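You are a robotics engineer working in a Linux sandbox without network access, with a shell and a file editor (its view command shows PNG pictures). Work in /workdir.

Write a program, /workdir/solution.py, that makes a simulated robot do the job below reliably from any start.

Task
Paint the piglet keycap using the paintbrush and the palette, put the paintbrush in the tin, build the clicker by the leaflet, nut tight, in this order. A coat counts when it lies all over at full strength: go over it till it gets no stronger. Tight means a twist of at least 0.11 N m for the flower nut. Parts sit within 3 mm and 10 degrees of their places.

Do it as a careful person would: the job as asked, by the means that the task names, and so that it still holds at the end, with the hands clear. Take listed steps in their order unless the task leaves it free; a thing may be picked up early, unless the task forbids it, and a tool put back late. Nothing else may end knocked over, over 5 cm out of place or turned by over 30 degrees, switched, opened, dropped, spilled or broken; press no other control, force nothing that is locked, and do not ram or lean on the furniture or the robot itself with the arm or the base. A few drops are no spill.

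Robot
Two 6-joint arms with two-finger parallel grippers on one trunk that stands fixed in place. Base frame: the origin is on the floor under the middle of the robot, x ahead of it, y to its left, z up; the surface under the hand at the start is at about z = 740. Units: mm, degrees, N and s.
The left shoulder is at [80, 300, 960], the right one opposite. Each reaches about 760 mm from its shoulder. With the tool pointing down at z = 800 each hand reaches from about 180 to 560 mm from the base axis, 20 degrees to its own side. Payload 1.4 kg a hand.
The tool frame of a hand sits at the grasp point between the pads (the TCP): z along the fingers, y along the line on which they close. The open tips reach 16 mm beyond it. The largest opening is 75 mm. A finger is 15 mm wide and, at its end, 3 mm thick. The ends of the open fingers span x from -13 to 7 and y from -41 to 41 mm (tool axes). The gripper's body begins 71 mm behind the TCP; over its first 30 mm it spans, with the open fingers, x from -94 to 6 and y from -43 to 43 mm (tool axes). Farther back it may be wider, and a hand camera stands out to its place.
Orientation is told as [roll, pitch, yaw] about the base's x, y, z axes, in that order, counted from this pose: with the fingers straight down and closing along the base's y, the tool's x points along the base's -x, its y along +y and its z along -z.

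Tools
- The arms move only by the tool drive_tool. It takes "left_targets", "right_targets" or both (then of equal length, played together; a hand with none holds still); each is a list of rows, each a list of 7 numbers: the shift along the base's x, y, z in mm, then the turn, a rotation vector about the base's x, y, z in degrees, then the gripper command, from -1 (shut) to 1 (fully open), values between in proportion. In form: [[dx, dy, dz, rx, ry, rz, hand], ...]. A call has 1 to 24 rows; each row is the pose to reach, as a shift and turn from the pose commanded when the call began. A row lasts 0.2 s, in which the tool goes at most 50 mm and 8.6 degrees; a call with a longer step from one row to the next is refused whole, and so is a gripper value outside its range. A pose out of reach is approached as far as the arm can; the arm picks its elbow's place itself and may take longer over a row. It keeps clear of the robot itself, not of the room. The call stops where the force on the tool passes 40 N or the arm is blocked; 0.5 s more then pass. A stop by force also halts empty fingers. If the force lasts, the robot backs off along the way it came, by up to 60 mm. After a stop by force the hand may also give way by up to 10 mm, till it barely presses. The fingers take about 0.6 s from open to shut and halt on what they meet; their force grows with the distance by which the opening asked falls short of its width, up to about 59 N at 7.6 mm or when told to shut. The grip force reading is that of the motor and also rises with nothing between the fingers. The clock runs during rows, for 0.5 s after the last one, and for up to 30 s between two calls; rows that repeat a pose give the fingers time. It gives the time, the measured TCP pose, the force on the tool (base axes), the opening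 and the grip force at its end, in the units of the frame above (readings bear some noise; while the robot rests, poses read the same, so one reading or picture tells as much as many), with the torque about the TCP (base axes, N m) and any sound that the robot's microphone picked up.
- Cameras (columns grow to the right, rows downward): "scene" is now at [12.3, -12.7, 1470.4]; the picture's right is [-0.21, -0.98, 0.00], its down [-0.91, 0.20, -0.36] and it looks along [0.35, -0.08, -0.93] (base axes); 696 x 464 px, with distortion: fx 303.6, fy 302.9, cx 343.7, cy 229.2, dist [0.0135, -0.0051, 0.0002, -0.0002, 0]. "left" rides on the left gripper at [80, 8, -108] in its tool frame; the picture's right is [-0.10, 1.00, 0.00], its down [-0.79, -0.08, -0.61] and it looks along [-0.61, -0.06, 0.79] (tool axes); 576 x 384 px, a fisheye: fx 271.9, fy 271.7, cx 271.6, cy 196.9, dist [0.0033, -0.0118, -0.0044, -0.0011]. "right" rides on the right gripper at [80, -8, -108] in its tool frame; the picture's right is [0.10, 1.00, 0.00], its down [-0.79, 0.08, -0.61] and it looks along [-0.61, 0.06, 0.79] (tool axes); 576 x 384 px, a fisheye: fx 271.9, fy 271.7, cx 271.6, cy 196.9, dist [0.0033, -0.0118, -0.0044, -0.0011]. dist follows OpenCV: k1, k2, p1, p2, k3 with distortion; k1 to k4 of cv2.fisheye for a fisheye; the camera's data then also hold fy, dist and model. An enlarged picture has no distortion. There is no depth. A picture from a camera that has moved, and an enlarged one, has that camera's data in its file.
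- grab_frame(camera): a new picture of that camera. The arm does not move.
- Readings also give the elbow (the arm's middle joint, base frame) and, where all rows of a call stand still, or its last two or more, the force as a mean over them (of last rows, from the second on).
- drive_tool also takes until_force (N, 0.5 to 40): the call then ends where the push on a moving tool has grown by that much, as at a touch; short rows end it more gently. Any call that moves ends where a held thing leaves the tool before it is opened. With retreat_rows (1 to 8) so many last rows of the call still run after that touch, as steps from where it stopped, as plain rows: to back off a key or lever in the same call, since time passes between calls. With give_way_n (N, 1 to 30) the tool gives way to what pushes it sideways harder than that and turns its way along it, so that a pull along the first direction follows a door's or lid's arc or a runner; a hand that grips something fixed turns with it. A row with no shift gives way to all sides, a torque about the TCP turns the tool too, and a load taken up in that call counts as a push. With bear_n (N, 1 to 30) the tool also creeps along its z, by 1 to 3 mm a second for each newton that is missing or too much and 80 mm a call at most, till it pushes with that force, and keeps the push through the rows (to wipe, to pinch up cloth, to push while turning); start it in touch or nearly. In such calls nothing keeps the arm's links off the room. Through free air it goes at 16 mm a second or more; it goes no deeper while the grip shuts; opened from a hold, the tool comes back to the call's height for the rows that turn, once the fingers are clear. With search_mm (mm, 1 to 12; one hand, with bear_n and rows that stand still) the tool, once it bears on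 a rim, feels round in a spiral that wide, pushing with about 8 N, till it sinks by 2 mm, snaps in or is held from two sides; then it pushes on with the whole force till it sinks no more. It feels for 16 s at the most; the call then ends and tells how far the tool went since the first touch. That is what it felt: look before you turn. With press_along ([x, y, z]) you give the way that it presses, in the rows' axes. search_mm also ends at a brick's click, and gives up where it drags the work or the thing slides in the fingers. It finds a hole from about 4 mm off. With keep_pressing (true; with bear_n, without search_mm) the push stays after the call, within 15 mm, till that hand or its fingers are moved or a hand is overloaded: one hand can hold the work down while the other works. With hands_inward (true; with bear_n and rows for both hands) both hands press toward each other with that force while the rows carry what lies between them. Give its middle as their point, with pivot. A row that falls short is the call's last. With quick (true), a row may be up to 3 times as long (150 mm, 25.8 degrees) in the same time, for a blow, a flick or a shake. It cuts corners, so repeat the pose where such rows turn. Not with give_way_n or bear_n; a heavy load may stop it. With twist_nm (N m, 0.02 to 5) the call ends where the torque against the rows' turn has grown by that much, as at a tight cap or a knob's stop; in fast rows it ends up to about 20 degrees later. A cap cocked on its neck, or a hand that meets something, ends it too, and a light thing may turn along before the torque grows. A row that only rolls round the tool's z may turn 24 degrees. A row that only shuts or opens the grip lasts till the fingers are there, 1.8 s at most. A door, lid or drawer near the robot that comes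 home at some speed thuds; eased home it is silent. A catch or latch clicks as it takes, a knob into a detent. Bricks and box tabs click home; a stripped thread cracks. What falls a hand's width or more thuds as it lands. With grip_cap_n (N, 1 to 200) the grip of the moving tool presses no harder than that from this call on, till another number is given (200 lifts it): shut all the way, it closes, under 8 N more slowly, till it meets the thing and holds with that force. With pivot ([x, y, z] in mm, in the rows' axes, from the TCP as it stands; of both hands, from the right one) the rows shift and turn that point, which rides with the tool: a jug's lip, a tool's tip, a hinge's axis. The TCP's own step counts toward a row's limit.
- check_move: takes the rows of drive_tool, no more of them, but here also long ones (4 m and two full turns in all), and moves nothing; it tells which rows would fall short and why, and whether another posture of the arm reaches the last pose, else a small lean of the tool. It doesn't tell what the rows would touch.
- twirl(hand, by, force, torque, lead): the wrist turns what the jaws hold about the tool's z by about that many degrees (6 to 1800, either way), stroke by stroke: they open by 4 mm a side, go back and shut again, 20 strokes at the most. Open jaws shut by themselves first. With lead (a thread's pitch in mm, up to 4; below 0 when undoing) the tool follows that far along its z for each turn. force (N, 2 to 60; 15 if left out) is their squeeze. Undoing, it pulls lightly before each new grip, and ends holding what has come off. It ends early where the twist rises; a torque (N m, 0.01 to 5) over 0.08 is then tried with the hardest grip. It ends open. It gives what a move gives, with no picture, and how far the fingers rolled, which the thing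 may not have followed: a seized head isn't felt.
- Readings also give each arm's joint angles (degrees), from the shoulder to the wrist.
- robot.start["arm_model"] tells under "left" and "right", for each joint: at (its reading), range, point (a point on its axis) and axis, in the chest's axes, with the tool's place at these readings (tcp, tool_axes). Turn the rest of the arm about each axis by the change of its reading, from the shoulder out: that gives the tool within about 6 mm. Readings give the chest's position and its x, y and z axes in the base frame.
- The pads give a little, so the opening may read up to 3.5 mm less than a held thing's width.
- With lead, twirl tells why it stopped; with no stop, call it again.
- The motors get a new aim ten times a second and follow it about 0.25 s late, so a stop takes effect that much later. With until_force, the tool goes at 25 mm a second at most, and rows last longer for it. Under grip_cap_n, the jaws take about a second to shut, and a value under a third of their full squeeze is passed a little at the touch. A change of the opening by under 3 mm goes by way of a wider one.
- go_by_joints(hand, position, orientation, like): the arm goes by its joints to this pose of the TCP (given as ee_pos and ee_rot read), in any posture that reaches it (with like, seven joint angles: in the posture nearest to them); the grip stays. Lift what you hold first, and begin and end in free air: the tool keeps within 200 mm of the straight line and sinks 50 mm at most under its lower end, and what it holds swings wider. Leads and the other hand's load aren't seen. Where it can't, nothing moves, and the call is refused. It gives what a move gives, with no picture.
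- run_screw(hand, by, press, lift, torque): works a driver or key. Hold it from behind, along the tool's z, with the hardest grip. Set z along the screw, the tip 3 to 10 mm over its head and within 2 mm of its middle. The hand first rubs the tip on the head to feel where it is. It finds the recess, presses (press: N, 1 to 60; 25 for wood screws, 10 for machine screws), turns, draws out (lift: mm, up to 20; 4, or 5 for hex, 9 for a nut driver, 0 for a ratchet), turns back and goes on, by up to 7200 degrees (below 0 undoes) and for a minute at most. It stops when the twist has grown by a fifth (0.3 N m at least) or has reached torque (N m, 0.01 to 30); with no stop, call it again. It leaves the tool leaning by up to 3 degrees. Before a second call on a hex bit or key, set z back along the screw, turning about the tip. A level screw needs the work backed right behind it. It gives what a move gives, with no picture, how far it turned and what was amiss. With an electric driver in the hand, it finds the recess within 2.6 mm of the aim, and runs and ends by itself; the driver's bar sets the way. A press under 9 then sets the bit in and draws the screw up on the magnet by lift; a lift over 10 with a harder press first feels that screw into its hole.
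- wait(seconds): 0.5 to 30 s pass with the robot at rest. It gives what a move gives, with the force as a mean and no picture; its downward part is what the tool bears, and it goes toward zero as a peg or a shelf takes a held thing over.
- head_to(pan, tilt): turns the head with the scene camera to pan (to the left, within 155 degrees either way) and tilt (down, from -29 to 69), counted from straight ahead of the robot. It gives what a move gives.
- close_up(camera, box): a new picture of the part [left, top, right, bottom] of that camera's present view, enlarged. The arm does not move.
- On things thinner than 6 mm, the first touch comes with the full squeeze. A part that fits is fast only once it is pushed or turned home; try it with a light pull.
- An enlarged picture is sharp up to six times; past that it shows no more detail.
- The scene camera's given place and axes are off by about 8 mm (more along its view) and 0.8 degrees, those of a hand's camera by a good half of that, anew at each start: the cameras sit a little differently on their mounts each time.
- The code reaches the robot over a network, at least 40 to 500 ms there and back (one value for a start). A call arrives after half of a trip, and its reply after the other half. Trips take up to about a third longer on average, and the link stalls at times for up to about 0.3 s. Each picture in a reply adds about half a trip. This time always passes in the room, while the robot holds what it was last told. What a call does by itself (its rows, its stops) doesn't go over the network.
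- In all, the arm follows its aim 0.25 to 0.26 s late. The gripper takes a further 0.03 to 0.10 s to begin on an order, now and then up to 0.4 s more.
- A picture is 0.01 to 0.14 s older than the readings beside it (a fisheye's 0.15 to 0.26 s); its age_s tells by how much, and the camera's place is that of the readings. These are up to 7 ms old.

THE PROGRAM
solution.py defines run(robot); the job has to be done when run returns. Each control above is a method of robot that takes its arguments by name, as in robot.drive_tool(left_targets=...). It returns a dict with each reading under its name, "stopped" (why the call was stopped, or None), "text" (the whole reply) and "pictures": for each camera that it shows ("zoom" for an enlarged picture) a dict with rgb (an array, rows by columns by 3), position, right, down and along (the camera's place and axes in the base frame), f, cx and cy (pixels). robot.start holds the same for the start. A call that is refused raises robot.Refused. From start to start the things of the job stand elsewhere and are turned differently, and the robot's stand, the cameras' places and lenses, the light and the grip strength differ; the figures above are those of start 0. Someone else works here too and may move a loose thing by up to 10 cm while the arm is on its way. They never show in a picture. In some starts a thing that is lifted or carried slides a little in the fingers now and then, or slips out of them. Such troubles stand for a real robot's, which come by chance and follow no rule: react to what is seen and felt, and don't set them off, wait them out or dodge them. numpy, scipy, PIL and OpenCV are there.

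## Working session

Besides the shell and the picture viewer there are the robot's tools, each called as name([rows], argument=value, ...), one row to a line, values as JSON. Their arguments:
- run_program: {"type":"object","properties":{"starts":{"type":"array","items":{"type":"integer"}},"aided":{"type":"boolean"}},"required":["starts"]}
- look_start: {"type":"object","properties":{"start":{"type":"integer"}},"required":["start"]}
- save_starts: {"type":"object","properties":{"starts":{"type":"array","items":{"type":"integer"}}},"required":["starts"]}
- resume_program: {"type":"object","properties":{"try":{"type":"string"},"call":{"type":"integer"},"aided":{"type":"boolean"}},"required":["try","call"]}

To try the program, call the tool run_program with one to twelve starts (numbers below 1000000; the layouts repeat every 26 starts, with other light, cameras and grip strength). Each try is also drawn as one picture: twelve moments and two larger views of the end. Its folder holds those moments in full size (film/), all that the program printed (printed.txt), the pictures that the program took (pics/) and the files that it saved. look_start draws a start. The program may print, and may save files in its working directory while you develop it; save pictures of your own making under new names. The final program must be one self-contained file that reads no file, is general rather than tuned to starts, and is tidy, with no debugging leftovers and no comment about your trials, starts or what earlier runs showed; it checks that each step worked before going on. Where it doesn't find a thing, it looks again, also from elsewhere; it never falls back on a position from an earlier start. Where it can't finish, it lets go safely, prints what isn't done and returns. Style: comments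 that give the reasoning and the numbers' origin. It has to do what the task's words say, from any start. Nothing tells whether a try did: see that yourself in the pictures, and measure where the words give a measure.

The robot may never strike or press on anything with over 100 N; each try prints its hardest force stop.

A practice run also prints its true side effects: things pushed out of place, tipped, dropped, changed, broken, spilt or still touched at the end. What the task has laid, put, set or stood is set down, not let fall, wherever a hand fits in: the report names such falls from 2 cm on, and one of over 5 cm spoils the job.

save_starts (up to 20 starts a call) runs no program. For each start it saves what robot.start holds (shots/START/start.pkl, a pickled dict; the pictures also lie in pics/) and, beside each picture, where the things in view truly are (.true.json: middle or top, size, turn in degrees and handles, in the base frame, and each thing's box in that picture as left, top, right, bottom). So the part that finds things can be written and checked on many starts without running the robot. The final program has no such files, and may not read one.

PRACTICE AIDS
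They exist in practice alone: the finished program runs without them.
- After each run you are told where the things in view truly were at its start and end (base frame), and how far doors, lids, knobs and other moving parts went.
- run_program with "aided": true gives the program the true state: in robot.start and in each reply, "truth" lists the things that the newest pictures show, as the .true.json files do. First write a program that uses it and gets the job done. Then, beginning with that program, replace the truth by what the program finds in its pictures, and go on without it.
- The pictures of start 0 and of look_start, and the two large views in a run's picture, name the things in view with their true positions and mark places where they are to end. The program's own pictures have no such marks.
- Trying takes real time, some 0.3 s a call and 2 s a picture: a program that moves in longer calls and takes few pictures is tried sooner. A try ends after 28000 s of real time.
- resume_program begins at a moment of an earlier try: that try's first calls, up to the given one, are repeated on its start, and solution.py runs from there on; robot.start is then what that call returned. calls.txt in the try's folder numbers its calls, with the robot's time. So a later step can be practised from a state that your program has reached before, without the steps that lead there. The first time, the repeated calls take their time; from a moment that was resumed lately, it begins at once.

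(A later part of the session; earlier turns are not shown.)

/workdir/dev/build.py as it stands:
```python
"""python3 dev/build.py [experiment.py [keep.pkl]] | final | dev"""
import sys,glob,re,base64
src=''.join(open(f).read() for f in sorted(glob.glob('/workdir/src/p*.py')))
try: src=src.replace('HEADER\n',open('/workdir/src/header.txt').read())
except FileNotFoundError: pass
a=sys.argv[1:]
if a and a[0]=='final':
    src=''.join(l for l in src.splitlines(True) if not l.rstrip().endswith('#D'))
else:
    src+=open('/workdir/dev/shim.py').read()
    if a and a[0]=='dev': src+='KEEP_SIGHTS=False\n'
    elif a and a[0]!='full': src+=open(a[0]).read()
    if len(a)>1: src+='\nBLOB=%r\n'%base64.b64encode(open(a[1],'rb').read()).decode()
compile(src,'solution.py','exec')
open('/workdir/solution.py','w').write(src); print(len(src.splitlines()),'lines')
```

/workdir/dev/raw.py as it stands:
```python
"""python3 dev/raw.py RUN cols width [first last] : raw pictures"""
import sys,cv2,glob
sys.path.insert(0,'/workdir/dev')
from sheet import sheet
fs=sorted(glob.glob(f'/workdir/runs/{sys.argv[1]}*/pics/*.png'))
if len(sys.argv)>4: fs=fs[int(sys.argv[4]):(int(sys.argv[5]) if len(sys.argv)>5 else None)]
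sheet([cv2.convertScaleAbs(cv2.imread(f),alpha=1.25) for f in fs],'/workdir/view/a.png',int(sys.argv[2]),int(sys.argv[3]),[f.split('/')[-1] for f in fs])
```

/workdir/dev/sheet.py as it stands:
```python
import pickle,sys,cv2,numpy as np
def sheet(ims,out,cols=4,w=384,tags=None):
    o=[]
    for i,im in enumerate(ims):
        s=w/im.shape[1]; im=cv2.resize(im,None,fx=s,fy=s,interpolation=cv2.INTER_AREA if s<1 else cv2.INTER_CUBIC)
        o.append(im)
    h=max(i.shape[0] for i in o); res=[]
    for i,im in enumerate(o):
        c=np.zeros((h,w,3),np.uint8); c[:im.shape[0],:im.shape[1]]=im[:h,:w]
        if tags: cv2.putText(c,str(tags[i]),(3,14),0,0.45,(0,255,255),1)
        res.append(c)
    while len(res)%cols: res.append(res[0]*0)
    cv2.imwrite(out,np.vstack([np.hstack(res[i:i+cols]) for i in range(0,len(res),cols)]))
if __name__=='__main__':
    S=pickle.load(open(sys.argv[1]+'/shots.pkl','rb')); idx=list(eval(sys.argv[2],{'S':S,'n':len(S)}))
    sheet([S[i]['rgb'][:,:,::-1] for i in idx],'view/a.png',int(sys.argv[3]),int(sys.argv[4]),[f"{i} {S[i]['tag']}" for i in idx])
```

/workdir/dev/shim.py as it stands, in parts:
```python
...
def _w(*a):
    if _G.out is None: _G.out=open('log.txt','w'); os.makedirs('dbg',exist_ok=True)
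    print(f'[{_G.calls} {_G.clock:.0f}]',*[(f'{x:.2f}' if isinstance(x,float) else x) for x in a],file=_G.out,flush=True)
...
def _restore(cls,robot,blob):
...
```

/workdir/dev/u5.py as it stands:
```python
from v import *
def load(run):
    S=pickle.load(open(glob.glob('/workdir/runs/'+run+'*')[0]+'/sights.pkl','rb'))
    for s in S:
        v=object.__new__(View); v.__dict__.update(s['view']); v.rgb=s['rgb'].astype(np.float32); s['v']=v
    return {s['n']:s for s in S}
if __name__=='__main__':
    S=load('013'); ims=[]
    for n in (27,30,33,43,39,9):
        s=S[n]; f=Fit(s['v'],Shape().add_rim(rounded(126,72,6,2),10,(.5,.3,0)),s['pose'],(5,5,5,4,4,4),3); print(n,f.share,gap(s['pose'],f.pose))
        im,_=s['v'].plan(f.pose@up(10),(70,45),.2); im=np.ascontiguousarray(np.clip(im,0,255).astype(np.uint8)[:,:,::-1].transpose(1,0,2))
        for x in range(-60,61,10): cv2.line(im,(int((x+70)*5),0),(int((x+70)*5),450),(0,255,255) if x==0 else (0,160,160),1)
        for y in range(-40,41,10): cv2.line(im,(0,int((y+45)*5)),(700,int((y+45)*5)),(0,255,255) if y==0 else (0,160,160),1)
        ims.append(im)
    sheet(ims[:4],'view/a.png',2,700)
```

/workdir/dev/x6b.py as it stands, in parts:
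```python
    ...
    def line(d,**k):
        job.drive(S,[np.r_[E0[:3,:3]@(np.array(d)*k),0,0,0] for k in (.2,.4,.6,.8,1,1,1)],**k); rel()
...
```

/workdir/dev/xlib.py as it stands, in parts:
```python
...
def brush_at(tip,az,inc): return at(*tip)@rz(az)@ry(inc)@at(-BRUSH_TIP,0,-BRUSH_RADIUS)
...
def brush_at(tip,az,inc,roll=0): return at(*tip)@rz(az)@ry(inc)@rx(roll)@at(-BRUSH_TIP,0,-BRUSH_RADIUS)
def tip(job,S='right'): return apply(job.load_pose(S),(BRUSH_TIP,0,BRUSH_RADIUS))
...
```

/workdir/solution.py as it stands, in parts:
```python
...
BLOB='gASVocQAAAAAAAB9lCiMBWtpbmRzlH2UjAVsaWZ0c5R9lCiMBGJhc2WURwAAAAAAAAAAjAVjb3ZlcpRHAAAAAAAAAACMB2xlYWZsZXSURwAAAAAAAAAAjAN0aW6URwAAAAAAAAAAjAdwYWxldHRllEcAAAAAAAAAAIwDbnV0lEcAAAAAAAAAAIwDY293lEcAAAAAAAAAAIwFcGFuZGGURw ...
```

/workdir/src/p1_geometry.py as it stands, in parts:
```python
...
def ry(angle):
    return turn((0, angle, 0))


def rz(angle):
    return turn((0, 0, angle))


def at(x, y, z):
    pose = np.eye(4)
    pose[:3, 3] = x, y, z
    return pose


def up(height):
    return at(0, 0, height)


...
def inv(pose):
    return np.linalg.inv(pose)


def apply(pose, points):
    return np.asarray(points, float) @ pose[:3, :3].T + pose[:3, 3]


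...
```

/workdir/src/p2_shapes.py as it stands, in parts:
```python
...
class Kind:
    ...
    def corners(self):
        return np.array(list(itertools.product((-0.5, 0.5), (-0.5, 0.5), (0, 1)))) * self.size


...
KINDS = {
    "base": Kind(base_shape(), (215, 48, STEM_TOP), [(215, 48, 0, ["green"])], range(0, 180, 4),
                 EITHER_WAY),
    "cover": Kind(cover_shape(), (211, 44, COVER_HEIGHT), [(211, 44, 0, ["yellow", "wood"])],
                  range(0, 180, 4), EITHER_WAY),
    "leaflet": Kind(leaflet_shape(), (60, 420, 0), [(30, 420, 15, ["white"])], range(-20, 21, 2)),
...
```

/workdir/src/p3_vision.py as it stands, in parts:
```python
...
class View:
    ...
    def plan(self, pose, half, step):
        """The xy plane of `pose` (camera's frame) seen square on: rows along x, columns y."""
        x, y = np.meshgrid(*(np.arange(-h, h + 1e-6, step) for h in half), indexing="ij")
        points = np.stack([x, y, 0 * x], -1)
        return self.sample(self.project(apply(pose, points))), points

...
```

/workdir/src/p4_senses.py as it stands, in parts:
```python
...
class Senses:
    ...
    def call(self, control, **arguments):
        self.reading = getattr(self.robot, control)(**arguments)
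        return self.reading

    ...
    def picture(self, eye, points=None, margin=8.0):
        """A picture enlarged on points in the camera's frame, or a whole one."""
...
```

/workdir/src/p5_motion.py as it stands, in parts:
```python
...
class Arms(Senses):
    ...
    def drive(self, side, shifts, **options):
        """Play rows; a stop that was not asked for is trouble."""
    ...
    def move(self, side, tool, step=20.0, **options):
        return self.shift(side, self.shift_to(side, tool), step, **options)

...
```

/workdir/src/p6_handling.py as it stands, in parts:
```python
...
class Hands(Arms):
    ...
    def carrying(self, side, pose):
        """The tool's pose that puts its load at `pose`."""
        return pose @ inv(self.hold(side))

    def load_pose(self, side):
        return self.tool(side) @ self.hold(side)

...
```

```bash
cd /workdir && grep -v "route\|text:\|   >" runs/027_start25/log.txt | cut -c1-220; python3 dev/raw.py 027 4 480 -12
```

```text
[1 126] start
[1 126] F #1
[1 126]       [-0.15 -0.15 -0.15 -0.14 -0.15 -0.15 -0.14 -0.14 -0.14]
[1 126]       [-0.14 -0.14 -0.14 -0.14 -0.15 -0.14 -0.14 -0.14 -0.14]
[1 126]       [-0.14 -0.14 -0.14 -0.14 -0.14 -0.14 -0.14 -0.14 -0.14]
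[1 126]       [-0.14 -0.14 -0.13 -0.14 -0.14 -0.14 -0.14 -0.14 -0.14]
[3 129] TIP [1.45 0.47 2.83] [-1.5, -2.9, -0.6]
[4 135] TIP [ 2.24 -0.54  2.67] [2.7, 1.5, -3.2]
[6 137] F #2
[6 137]       [-0.13 -0.13 -0.11 -0.11 -0.1  -0.11 -0.11 -0.12 -0.11]
[6 137]       [-0.13 -0.13 -0.11 -0.11 -0.1  -0.11 -0.11 -0.12 -0.12]
[6 137]       [-0.13 -0.13 -0.11 -0.11 -0.1  -0.11 -0.11 -0.13 -0.12]
[6 137]       [-0.12 -0.12 -0.1  -0.1  -0.09 -0.09 -0.1  -0.12 -0.12]
[7 137] tuft #3
[9 141] TIP [1.03 1.59 3.34] [-1.0, -0.9, 0.0]
[10 146] TIP [ 2.9  -0.97  2.77] [2.0, 0.5, -1.3]
[12 148] F #4
[12 148]       [-0.11 -0.11 -0.09 -0.08 -0.08 -0.1  -0.1  -0.11 -0.11]
[12 148]       [-0.11 -0.11 -0.09 -0.09 -0.09 -0.1  -0.1  -0.11 -0.11]
[12 148]       [-0.12 -0.12 -0.1  -0.1  -0.1  -0.1  -0.1  -0.12 -0.11]
[12 148]       [-0.11 -0.11 -0.09 -0.09 -0.08 -0.09 -0.09 -0.11 -0.11]
[13 148] tuft #5
[15 153] TIP [0.45 2.57 2.34] [0.0, -3.2, -0.4]
[16 158] TIP [ 3.74 -1.92  2.14] [1.1, -0.4, -1.1]
[18 160] F #6
[18 160]       [-0.11 -0.1  -0.02  0.02 -0.01 -0.06 -0.07 -0.09 -0.09]
[18 160]       [-0.11 -0.1  -0.05 -0.01 -0.03 -0.07 -0.08 -0.1  -0.09]
[18 160]       [-0.1  -0.11 -0.08 -0.07 -0.07 -0.09 -0.09 -0.11 -0.1 ]
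[18 160]       [-0.09 -0.1  -0.06 -0.05 -0.05 -0.07 -0.07 -0.1  -0.09]
[19 160] tuft #7
[21 164] TIP [0.02 1.26 2.29] [-0.2, -3.7, 0.5]
[22 170] TIP [ 3.05 -3.39  2.29] [4.2, 1.1, -1.3]
[24 172] F #8
[24 172]       [-0.1  -0.09 -0.02  0.02  0.03  0.03 -0.01 -0.08 -0.07]
[24 172]       [-0.1  -0.1  -0.03  0.    0.01 -0.02 -0.04 -0.09 -0.08]
[24 172]       [-0.1  -0.11 -0.03 -0.01 -0.03 -0.07 -0.08 -0.11 -0.1 ]
[24 172]       [-0.09 -0.09 -0.    0.05  0.   -0.05 -0.06 -0.1  -0.09]
[25 172] tuft #9
[27 176] TIP [-3.59  1.97 -2.45] [-0.2, -2.2, -1.2]
[28 182] TIP [-3.89  0.7  -4.5 ] [1.1, -0.5, -2.3]
[30 184] F #10
[30 184]       [-0.1  -0.1  -0.03  0.02  0.02  0.03 -0.02 -0.08 -0.08]
[30 184]       [-0.1  -0.1  -0.03 -0.    0.   -0.02 -0.05 -0.09 -0.09]
[30 184]       [-0.11 -0.11 -0.04 -0.01 -0.03 -0.07 -0.08 -0.11 -0.1 ]
[30 184]       [-0.09 -0.1  -0.01  0.05  0.   -0.06 -0.07 -0.1  -0.1 ]
[31 184] tuft #11
[33 188] TIP [-0.08  1.52  1.99] [-1.0, -3.2, 0.4]
[34 194] TIP [ 2.9  -3.03  1.8 ] [0.6, 1.0, -1.0]
[36 196] F #12
[36 196]       [-0.1  -0.1  -0.03  0.01  0.02  0.03  0.   -0.01  0.  ]
[36 196]       [-0.1  -0.1  -0.04 -0.    0.   -0.02 -0.03 -0.05 -0.05]
[36 196]       [-0.1  -0.1  -0.04 -0.01 -0.03 -0.07 -0.08 -0.11 -0.1 ]
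[36 196]       [-0.08 -0.08 -0.    0.05 -0.   -0.05 -0.07 -0.1  -0.1 ]
[37 196] tuft #13
[37 196] END real 65.82
```

View /workdir/view/a.png

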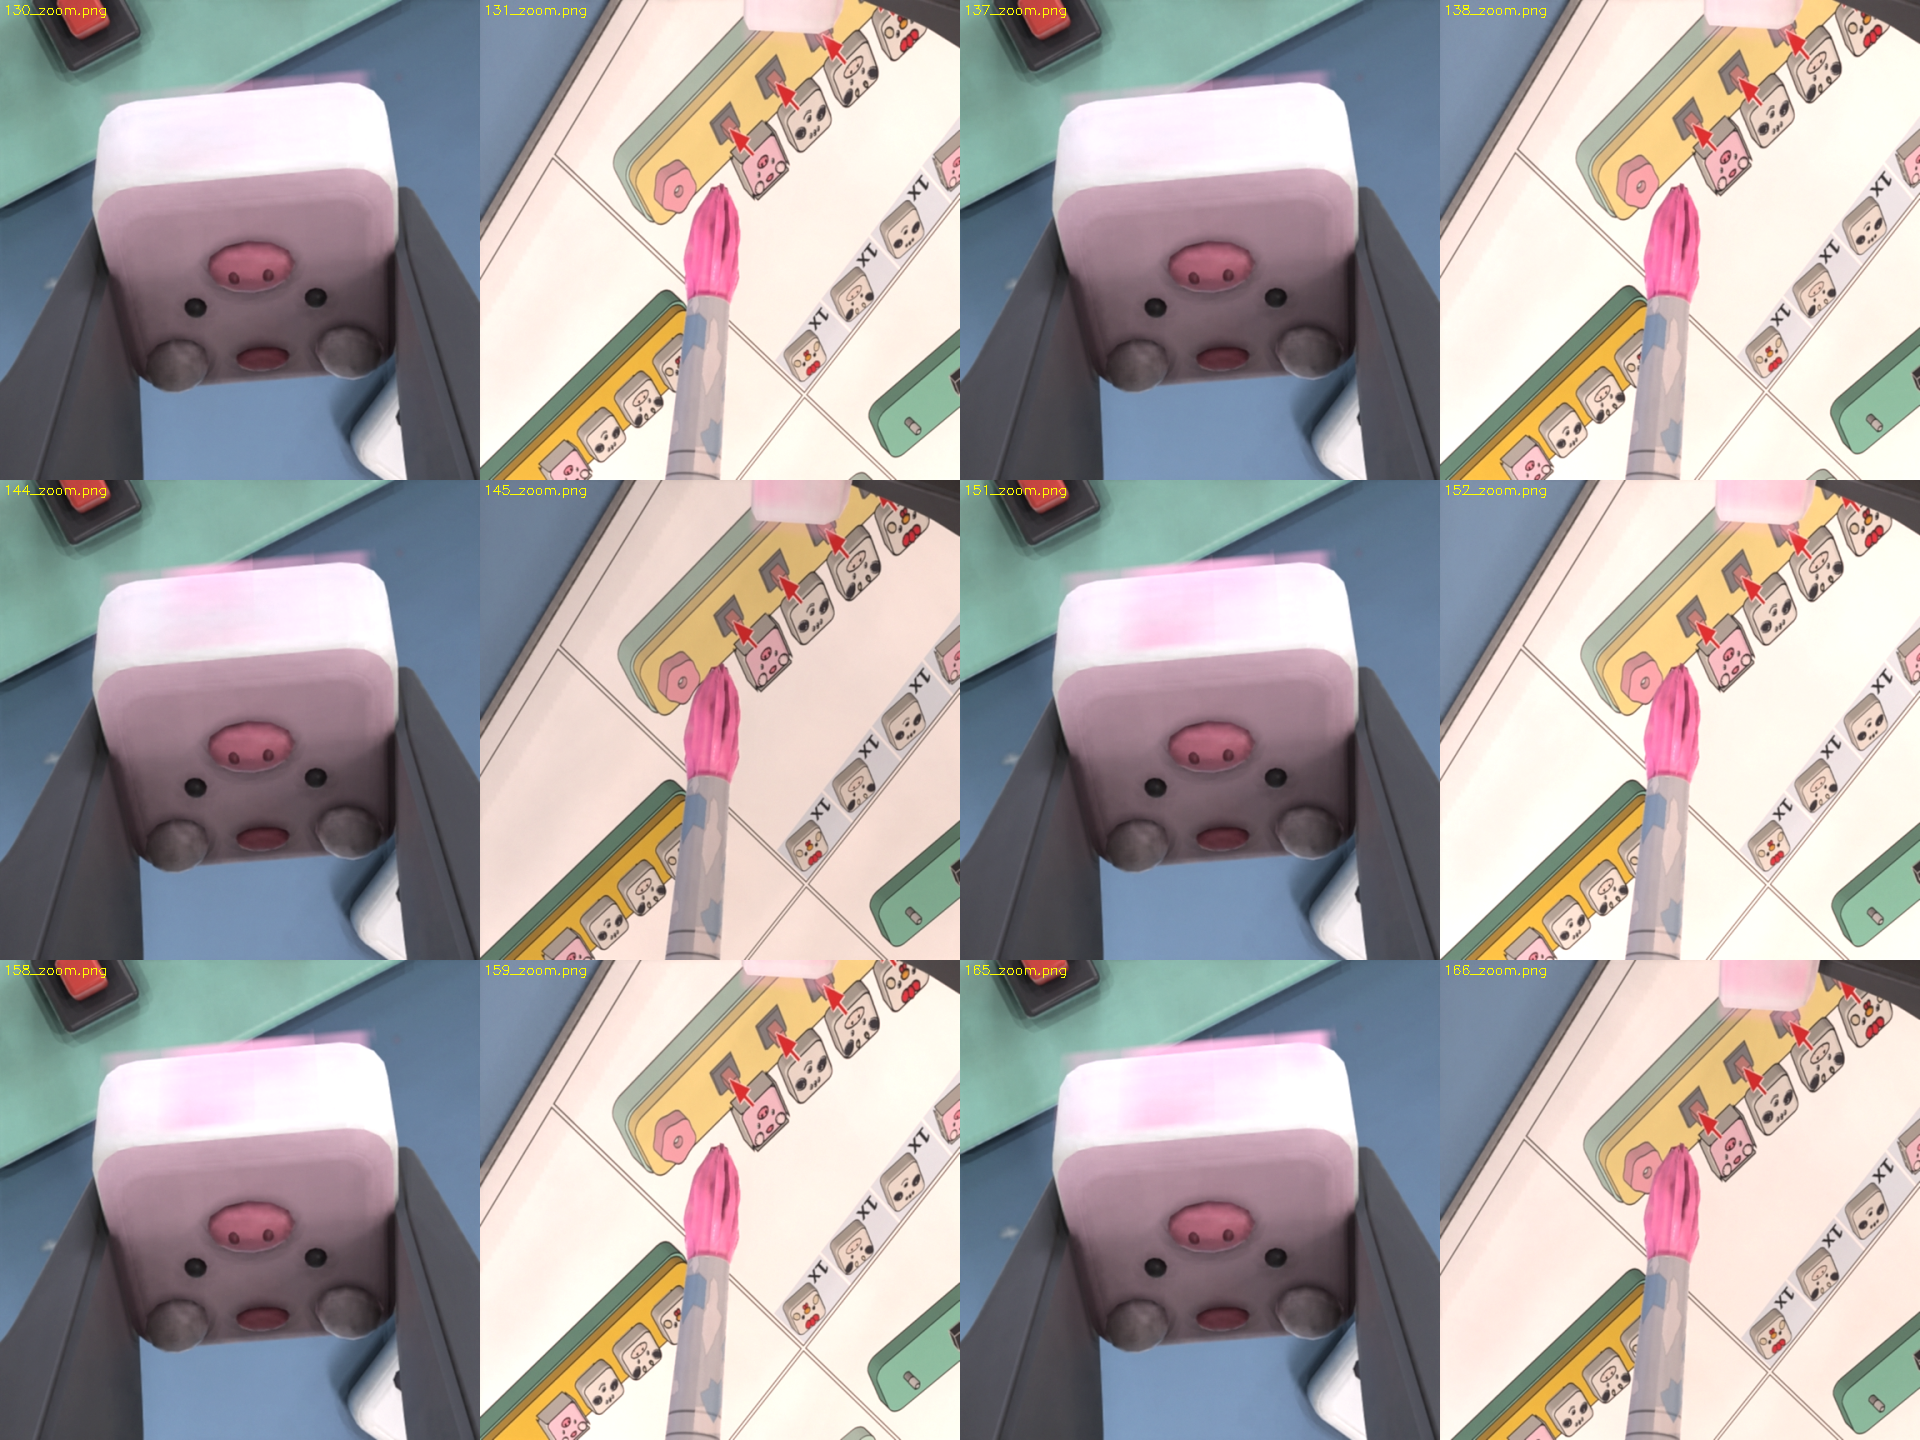

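```bash
cd /workdir && cat > dev/u9.py <<'E'
from u5 import *
WALL=at(-14.5,0,6.75)@ry(-90)
S=load(sys.argv[1]); ims=[]; spin=int(sys.argv[2])
ns=[n for n,s in S.items() if s['a'][0] in sys.argv[3].split(',')]
def L(s):
    im,P=s['v'].plan(s['loads']['left'][1]@rz(spin)@WALL@up(1.2),(9,17),.07); g=cv2.GaussianBlur(im,(0,0),2)
    return im,np.log((g[...,0]+1)/(g[...,1]+1))
im0,L0=L(load('027')[1]) if spin==90 else L(S[ns[0]]); prev=L0
for n in ns:
    im,l=L(S[n]); c=cv2.applyColorMap(np.clip((l-L0)*255/float(sys.argv[4]),0,255).astype(np.uint8),cv2.COLORMAP_TURBO)
    for y in range(-15,16,5): cv2.line(c,(int((y+17)/.07),0),(int((y+17)/.07),12),(255,255,255),1)
    for x in range(-5,6,5): cv2.line(c,(0,int((x+9)/.07)),(12,int((x+9)/.07)),(255,255,255),1)
    ims+=[c]
sheet(ims,'view/a.png',4,480,[str(n) for n in ns])
E
python3 dev/u9.py 027 90 F 0.22; grep "   >" runs/027*/log.txt | cut -c1-200
```

```text
[2 127]    > drive r 4 [1.0, 7.0, -2.7, 0.6, 0.1, 0.0, -1.0]  => [308.9, -17.7, 960.9] [60.3, -22.9, -67.1] F [0.1, -0.8, -0.3] T [-0.04, 0.0, 0.03] w 7.90 55.80 
[3 129]    > drive r 6 [1.1, 9.6, -8.0, -0.2, 0.1, -0.0, -1.0]  => [310.0, -9.0, 954.5] [60.4, -22.9, -67.0] F [-1.5, -2.9, -0.6] T [0.01, 0.01, 0.05] w 7.90 55.90 
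[4 135]    > drive r 24 [0.0, -0.0, -0.0, 0.0, 0.0, 0.0, -1.0]  => [311.9, -7.4, 953.6] [60.2, -23.2, -67.2] F [2.7, 1.5, -3.2] T [0.03, -0.05, 0.03] w 7.90 55.80 
[5 137]    > drive r 6 [-6.6, -29.0, 10.7, 0.1, -0.0, 0.2, -1.0]  => [305.0, -33.8, 966.2] [60.7, -22.6, -67.3] F [-0.4, 1.8, -0.8] T [0.03, 0.01, 0.01] w 7.90 55.90 
[8 139]    > drive r 7 [3.8, 16.2, -6.2, -0.7, 0.2, 0.0, -1.0]  => [307.3, -20.9, 957.0] [59.7, -23.3, -66.5] F [-0.1, -0.9, -0.4] T [-0.01, 0.01, 0.03] w 7.90 55.80 
[9 141]    > drive r 6 [2.7, 12.8, -4.1, 0.3, -0.3, -0.4, -1.0]  => [309.8, -8.1, 953.5] [59.9, -23.3, -66.9] F [-1.0, -0.9, 0.0] T [0.01, 0.04, 0.0] w 7.90 56.20 
[10 146]    > drive r 24 [0.0, -0.0, -0.0, 0.0, 0.0, 0.0, -1.0]  => [312.2, -7.2, 954.0] [60.3, -23.3, -67.4] F [2.0, 0.5, -1.3] T [0.04, 0.02, 0.03] w 7.90 55.80 
[11 148]    > drive r 6 [-6.9, -29.2, 10.3, 0.1, 0.1, 0.3, -1.0]  => [304.0, -34.1, 967.1] [60.6, -22.9, -67.4] F [1.1, 2.0, -0.1] T [0.04, -0.04, 0.02] w 7.90 55.70 
[14 151]    > drive r 7 [4.8, 16.5, -7.1, -0.4, 0.3, 0.2, -1.0]  => [308.1, -21.7, 956.7] [59.6, -23.3, -66.8] F [-1.3, -1.5, -1.4] T [-0.01, 0.01, 0.04] w 7.90 55.60 
[15 153]    > drive r 7 [2.2, 16.0, -5.5, 0.4, -0.4, -0.0, -1.0]  => [309.7, -6.5, 952.4] [59.9, -23.5, -66.7] F [0.0, -3.2, -0.4] T [-0.03, 0.05, 0.02] w 7.90 56.00 
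[16 158]    > drive r 24 [0.0, -0.0, -0.0, 0.0, 0.0, 0.0, -1.0]  => [313.5, -4.9, 953.0] [60.6, -23.4, -67.6] F [1.1, -0.4, -1.1] T [0.05, -0.04, -0.03] w 7.90 56.30 
[17 160]    > drive r 6 [-8.2, -31.5, 11.3, 0.1, 0.4, 0.4, -1.0]  => [303.7, -33.2, 965.8] [60.3, -22.7, -66.8] F [0.1, 1.5, 0.0] T [0.03, 0.01, -0.05] w 7.90 55.80 
[20 163]    > drive r 7 [5.1, 15.6, -5.8, -0.4, -0.1, -0.3, -1.0]  => [307.1, -20.2, 956.8] [59.7, -23.1, -66.2] F [-0.7, -1.7, -0.9] T [-0.01, 0.01, 0.04] w 7.90 55.70 
[21 164]    > drive r 6 [3.2, 14.5, -5.6, 0.2, -0.3, -0.7, -1.0]  => [309.9, -7.1, 951.6] [60.0, -23.5, -67.2] F [-0.2, -3.7, 0.5] T [-0.01, 0.04, 0.07] w 7.90 56.00 
[22 170]    > drive r 24 [0.0, -0.0, -0.0, 0.0, 0.0, 0.0, -1.0]  => [313.8, -6.1, 952.6] [60.7, -23.5, -68.1] F [4.2, 1.1, -1.3] T [0.06, -0.02, 0.07] w 7.90 56.00 
[23 172]    > drive r 6 [-8.5, -30.3, 11.7, 0.2, 0.5, 0.9, -1.0]  => [303.0, -33.5, 965.4] [60.3, -22.8, -66.8] F [-0.4, 2.0, 0.0] T [0.02, 0.02, -0.04] w 7.90 55.50 
[26 174]    > drive r 7 [5.8, 15.9, -5.4, -0.3, -0.0, -0.3, -1.0]  => [308.3, -19.2, 960.2] [59.9, -22.9, -66.7] F [0.6, -0.1, -0.1] T [-0.02, 0.05, 0.01] w 7.90 55.40 
[27 176]    > drive r 7 [2.3, 15.9, -10.8, -0.1, -0.2, -0.3, -1.0]  => [309.5, -5.1, 946.3] [59.5, -23.5, -66.7] F [-0.2, -2.2, -1.2] T [-0.01, 0.04, 0.0] w 7.90 55.80 
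[28 182]    > drive r 24 [0.0, -0.0, -0.0, 0.0, 0.0, 0.0, -1.0]  => [310.7, -4.0, 945.2] [59.5, -23.6, -66.7] F [1.1, -0.5, -2.3] T [0.02, -0.03, 0.06] w 7.90 56.20 
[29 184]    > drive r 6 [-5.4, -32.4, 19.1, 0.7, -0.5, -0.1, -1.0]  => [305.4, -34.0, 967.5] [60.8, -23.1, -67.5] F [0.1, 0.5, -0.1] T [0.01, -0.04, 0.0] w 7.90 56.00 
[32 186]    > drive r 7 [3.4, 16.4, -7.5, -0.2, 0.5, 0.2, -1.0]  => [308.1, -21.0, 959.1] [60.0, -23.0, -66.9] F [0.6, -1.6, -0.5] T [0.02, -0.01, 0.01] w 7.90 56.20 
[33 188]    > drive r 8 [2.5, 17.7, -9.7, -0.0, -0.1, -0.1, -1.0]  => [310.9, -5.3, 950.0] [59.8, -23.4, -66.8] F [-1.0, -3.2, 0.4] T [-0.07, 0.08, 0.06] w 7.90 56.20 
[34 194]    > drive r 24 [0.0, -0.0, -0.0, 0.0, 0.0, 0.0, -1.0]  => [314.7, -3.6, 950.6] [60.7, -23.2, -68.0] F [0.6, 1.0, -1.0] T [0.04, -0.04, 0.02] w 7.90 55.70 
[35 196]    > drive r 6 [-9.4, -32.8, 13.7, -0.1, 0.4, 0.8, -1.0]  => [302.1, -32.5, 964.9] [59.9, -22.5, -66.5] F [0.1, 2.8, -0.7] T [0.0, -0.04, -0.02] w 7.90 56.20 
```

View /workdir/view/a.png

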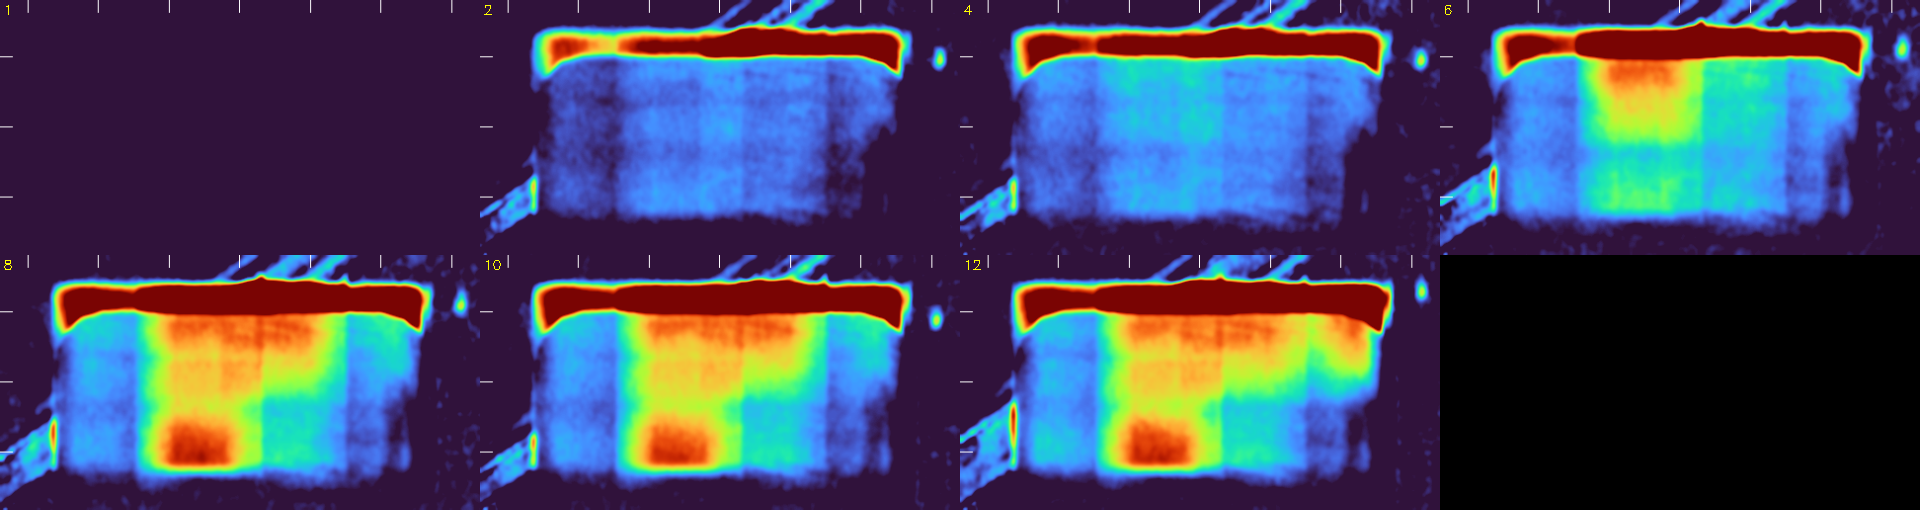

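```bash
cd /workdir && cat >> dev/xlib.py <<'E'
def cells(job,tag,base=[]):
    g=job.loads['left'][1]; v=job.picture('left',apply(g,KINDS['piglet'].corners()),6)
    im,P=v.plan(g@rz(job.spin)@WALL@up(1.2),(9,17),.1); L=np.log((im[...,0]+1)/(im[...,1]+1))
    c=np.array([[np.mean(L[(abs(P[...,0]-x)<1)&(abs(P[...,1]-y)<1)]) for y in(-10.3,-3.5,3.3,9.6)] for x in(-3.3,3.8)])
    if not base: base.append(c)
    job.log(tag,*np.round(1000*(c-base[0])).astype(int),view=v); return c-base[0]
E
cat > dev/x12b.py <<'E'
def experiment(robot):
    job=_restore(Hands,robot,BLOB); S='right'
    def Wl(): return job.load_pose('left')@rz(job.spin)@WALL
    W=Wl()
    def rel(): _w('TIP',apply(inv(Wl()),tip(job)),job.reading['right_force'],job.reading['left_force'])
    def pose(x,y,z): return job.carrying(S,Wl()@rz(83)@brush_at(apply(rz(-83),(x,y,z)),0,90))
    def to(x,y,z,step=4): return job.move(S,pose(x,y,z),step)
    def path(pts,**k):
        job.drive(S,[np.r_[W[:3,:3]@np.array(p,float),0,0,0] for p in pts],**k); rel()
    cells(job,'F')
    def ready(x,y):
        for i in range(2): to(x,y,24,10); to(x,y,12)
        rel()
    ready(2,-9); path([(0,0,-z) for z in(4,8,12,15,18,18,18)]); cells(job,'T'); job.call('wait',seconds=6); to(0,0,30,10); cells(job,'F')
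    for d in (0,0,-2,-2,-4,-4,-4,-4):
        ready(2,0); z=d-12
        path([(0,-10,-5),(0,-10,z),(0,-10,z),(0,-3,z),(0,4,z),(0,11,z),(0,18,z),(0,20,z),(0,20,0),(0,10,0),(0,10,-5),(0,10,z),(0,10,z),(0,3,z),(0,-4,z),(0,-11,z),(0,-18,z),(0,-20,z),(0,-20,0),(0,-5,15),(0,0,15)]); cells(job,'F')
E
cat dev/xlib.py dev/x12b.py > dev/x12.py && python3 dev/build.py dev/x12.py runs/026*/keep_wall.pkl
```

```text
1452 lines
```

resume_program(try="026_start25", call=99, aided=true)

```text
start 25: the program ran to its end; ended at 233 s after 58 calls; force stops 0; side effects: ck piglet is still touched; ck brush is still touched; picture: runs/028_start25/film.png
truly, at the start (base frame, mm): paintbrush middle [385.0, -336.0, 762.0], turned 28.0 degrees; piglet keycap middle [383.0, 106.0, 747.0], turned -23.0 degrees; palette middle [410.0, -93.0, 745.0], turned -26.0 degrees; tin top [267.0, -255.0, 744.0], turned -94.0 degrees; clicker base middle [306.0, 28.0, 759.0], turned -169.0 degrees; clicker cover middle [473.0, 226.0, 744.0], turned -80.0 degrees; flower nut middle [343.0, 368.0, 747.0], turned -42.0 degrees; hen keycap middle [350.0, 240.0, 747.0], turned 10.0 degrees; cow keycap middle [361.0, 183.0, 747.0], turned -88.0 degrees; panda keycap middle [299.0, 140.0, 747.0], turned 128.0 degrees; brush rest middle [387.0, -340.0, 752.0], turned -62.0 degrees; tin middle [267.0, -255.0, 749.0], turned -94.0 degrees; first switch stem middle [383.0, 42.0, 774.0], slid to -0.0 (shut 0.0, open 3.0); second switch stem middle [345.0, 35.0, 774.0], slid to -0.0 (shut 0.0, open 3.0); third switch stem middle [308.0, 28.0, 774.0], slid to -0.0 (shut 0.0, open 3.0); fourth switch stem middle [271.0, 21.0, 774.0], slid to -0.0 (shut 0.0, open 3.0)
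truly, at the end (base frame, mm): paintbrush middle [320.0, -39.0, 962.0], turned 68.0 degrees; piglet keycap middle [333.0, 75.0, 883.0], turned -11.0 degrees; palette middle [410.0, -93.0, 745.0], turned -26.0 degrees; tin top [267.0, -255.0, 744.0], turned -94.0 degrees; clicker base middle [306.0, 28.0, 759.0], turned -169.0 degrees; clicker cover middle [473.0, 226.0, 744.0], turned -80.0 degrees; flower nut middle [343.0, 368.0, 747.0], turned -42.0 degrees; hen keycap middle [350.0, 240.0, 747.0], turned 10.0 degrees; cow keycap middle [361.0, 183.0, 747.0], turned -88.0 degrees; panda keycap middle [299.0, 140.0, 747.0], turned 128.0 degrees; second switch stem middle [345.0, 35.0, 774.0], slid to -0.0 (shut 0.0, open 3.0); third switch stem middle [308.0, 28.0, 774.0], slid to -0.0 (shut 0.0, open 3.0); first switch stem middle [383.0, 42.0, 774.0], slid to -0.0 (shut 0.0, open 3.0); fourth switch stem middle [271.0, 21.0, 774.0], slid to -0.0 (shut 0.0, open 3.0); tin middle [267.0, -255.0, 749.0], turned -94.0 degrees; leaflet middle [635.0, -25.0, 873.0], turned -90.0 degrees
truly, parts that move: first switch stem slides from 0 (shut) to 3 (open) mm: -0 at the start, -0 to -0 on the way, -0 at the end; second switch stem slides from 0 (shut) to 3 (open) mm: -0 at the start, -0 to -0 on the way, -0 at the end; third switch stem slides from 0 (shut) to 3 (open) mm: -0 at the start, -0 to -0 on the way, -0 at the end; fourth switch stem slides from 0 (shut) to 3 (open) mm: -0 at the start, -0 to -0 on the way, -0 at the end
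```

```bash
cd /workdir && grep -v "route\|text:\|   >" runs/028_start25/log.txt | cut -c1-220; python3 dev/u9.py 028 90 F,T 0.22
```

```text
[1 126] start
[1 126] F [0 0 0 0] [0 0 0 0] #1
[5 132] TIP [ 2.8  -9.39 14.39] [-0.1, -0.7, 0.6] [0.0, 0.2, 0.1]
[6 134] TIP [-0.01 -9.16  2.17] [-1.2, -2.4, 0.9] [-0.2, 0.8, 0.1]
[7 134] T [58 21  3  2] [24 11 10  1] #2
[10 143] F [24 -5 -7 -4] [-10  -9  -7  -6] #3
[14 149] TIP [ 0.67 -0.21 13.99] [-0.8, -1.5, -0.1] [-0.1, -0.1, -0.4]
[15 154] TIP [ 6.49 -0.23 26.84] [1.2, 2.0, -0.9] [0.2, 0.5, 0.3]
[16 154] F [27 43 29 27] [-6 -6 -2 -2] #4
[20 160] TIP [-0.26 -0.44 14.24] [-0.5, -1.3, -0.5] [-0.2, 0.4, -0.4]
[21 165] TIP [ 5.13 -1.38 27.96] [0.9, 1.6, -0.1] [-0.1, -0.9, -0.9]
[22 165] F [47 48 51 46] [-1  0  3  4] #5
[26 172] TIP [-0.99  0.14 13.85] [0.0, -1.9, 0.1] [-0.5, -0.1, 0.4]
[27 176] TIP [ 4.08 -0.03 27.  ] [0.4, 0.5, -0.5] [0.5, 0.8, 0.4]
[28 176] F [65 68 53 49] [2 5 5 7] #6
[32 183] TIP [ 0.19  0.2  13.31] [-0.3, -0.7, 0.1] [-0.8, 0.6, 0.1]
[33 188] TIP [ 3.51 -1.69 28.61] [1.7, 1.1, 0.2] [-0.5, 0.3, 0.7]
[34 188] F [63 83 67 63] [0 2 4 5] #7
[38 194] TIP [ 1.61 -0.19 14.09] [-0.2, -1.4, 0.8] [-0.2, 0.6, -0.4]
[39 199] TIP [ 4.21  1.13 27.61] [1.5, 1.9, -0.6] [0.3, -0.5, 0.0]
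[40 199] F [ 80 171  86  80] [0 2 4 5] #8
[44 205] TIP [-0.28  0.6  13.73] [-1.0, -1.5, 0.1] [-0.2, -0.3, 0.4]
[45 210] TIP [ 3.33 -0.7  26.83] [2.5, 2.9, -2.1] [0.3, 0.9, 0.1]
[46 210] F [ 69 160 167  68] [-10  -8  -7  -4] #9
[50 216] TIP [-0.83 -0.36 13.88] [-0.2, -2.3, -0.9] [-0.6, 0.8, -0.5]
[51 221] TIP [ 4.26 -1.34 27.91] [1.8, 1.1, 0.6] [-0.3, -0.2, 0.1]
[52 221] F [170 173 179 159] [1 3 5 7] #10
[56 228] TIP [-2.93  0.1  13.86] [-0.1, -0.8, -0.1] [-0.6, -0.2, 0.0]
[57 232] TIP [ 0.62 -0.2  25.97] [1.6, 1.3, -0.2] [0.3, 0.1, 0.2]
[58 232] F [169 171 177 158] [1 2 3 5] #11
[58 232] END real 92.89
```

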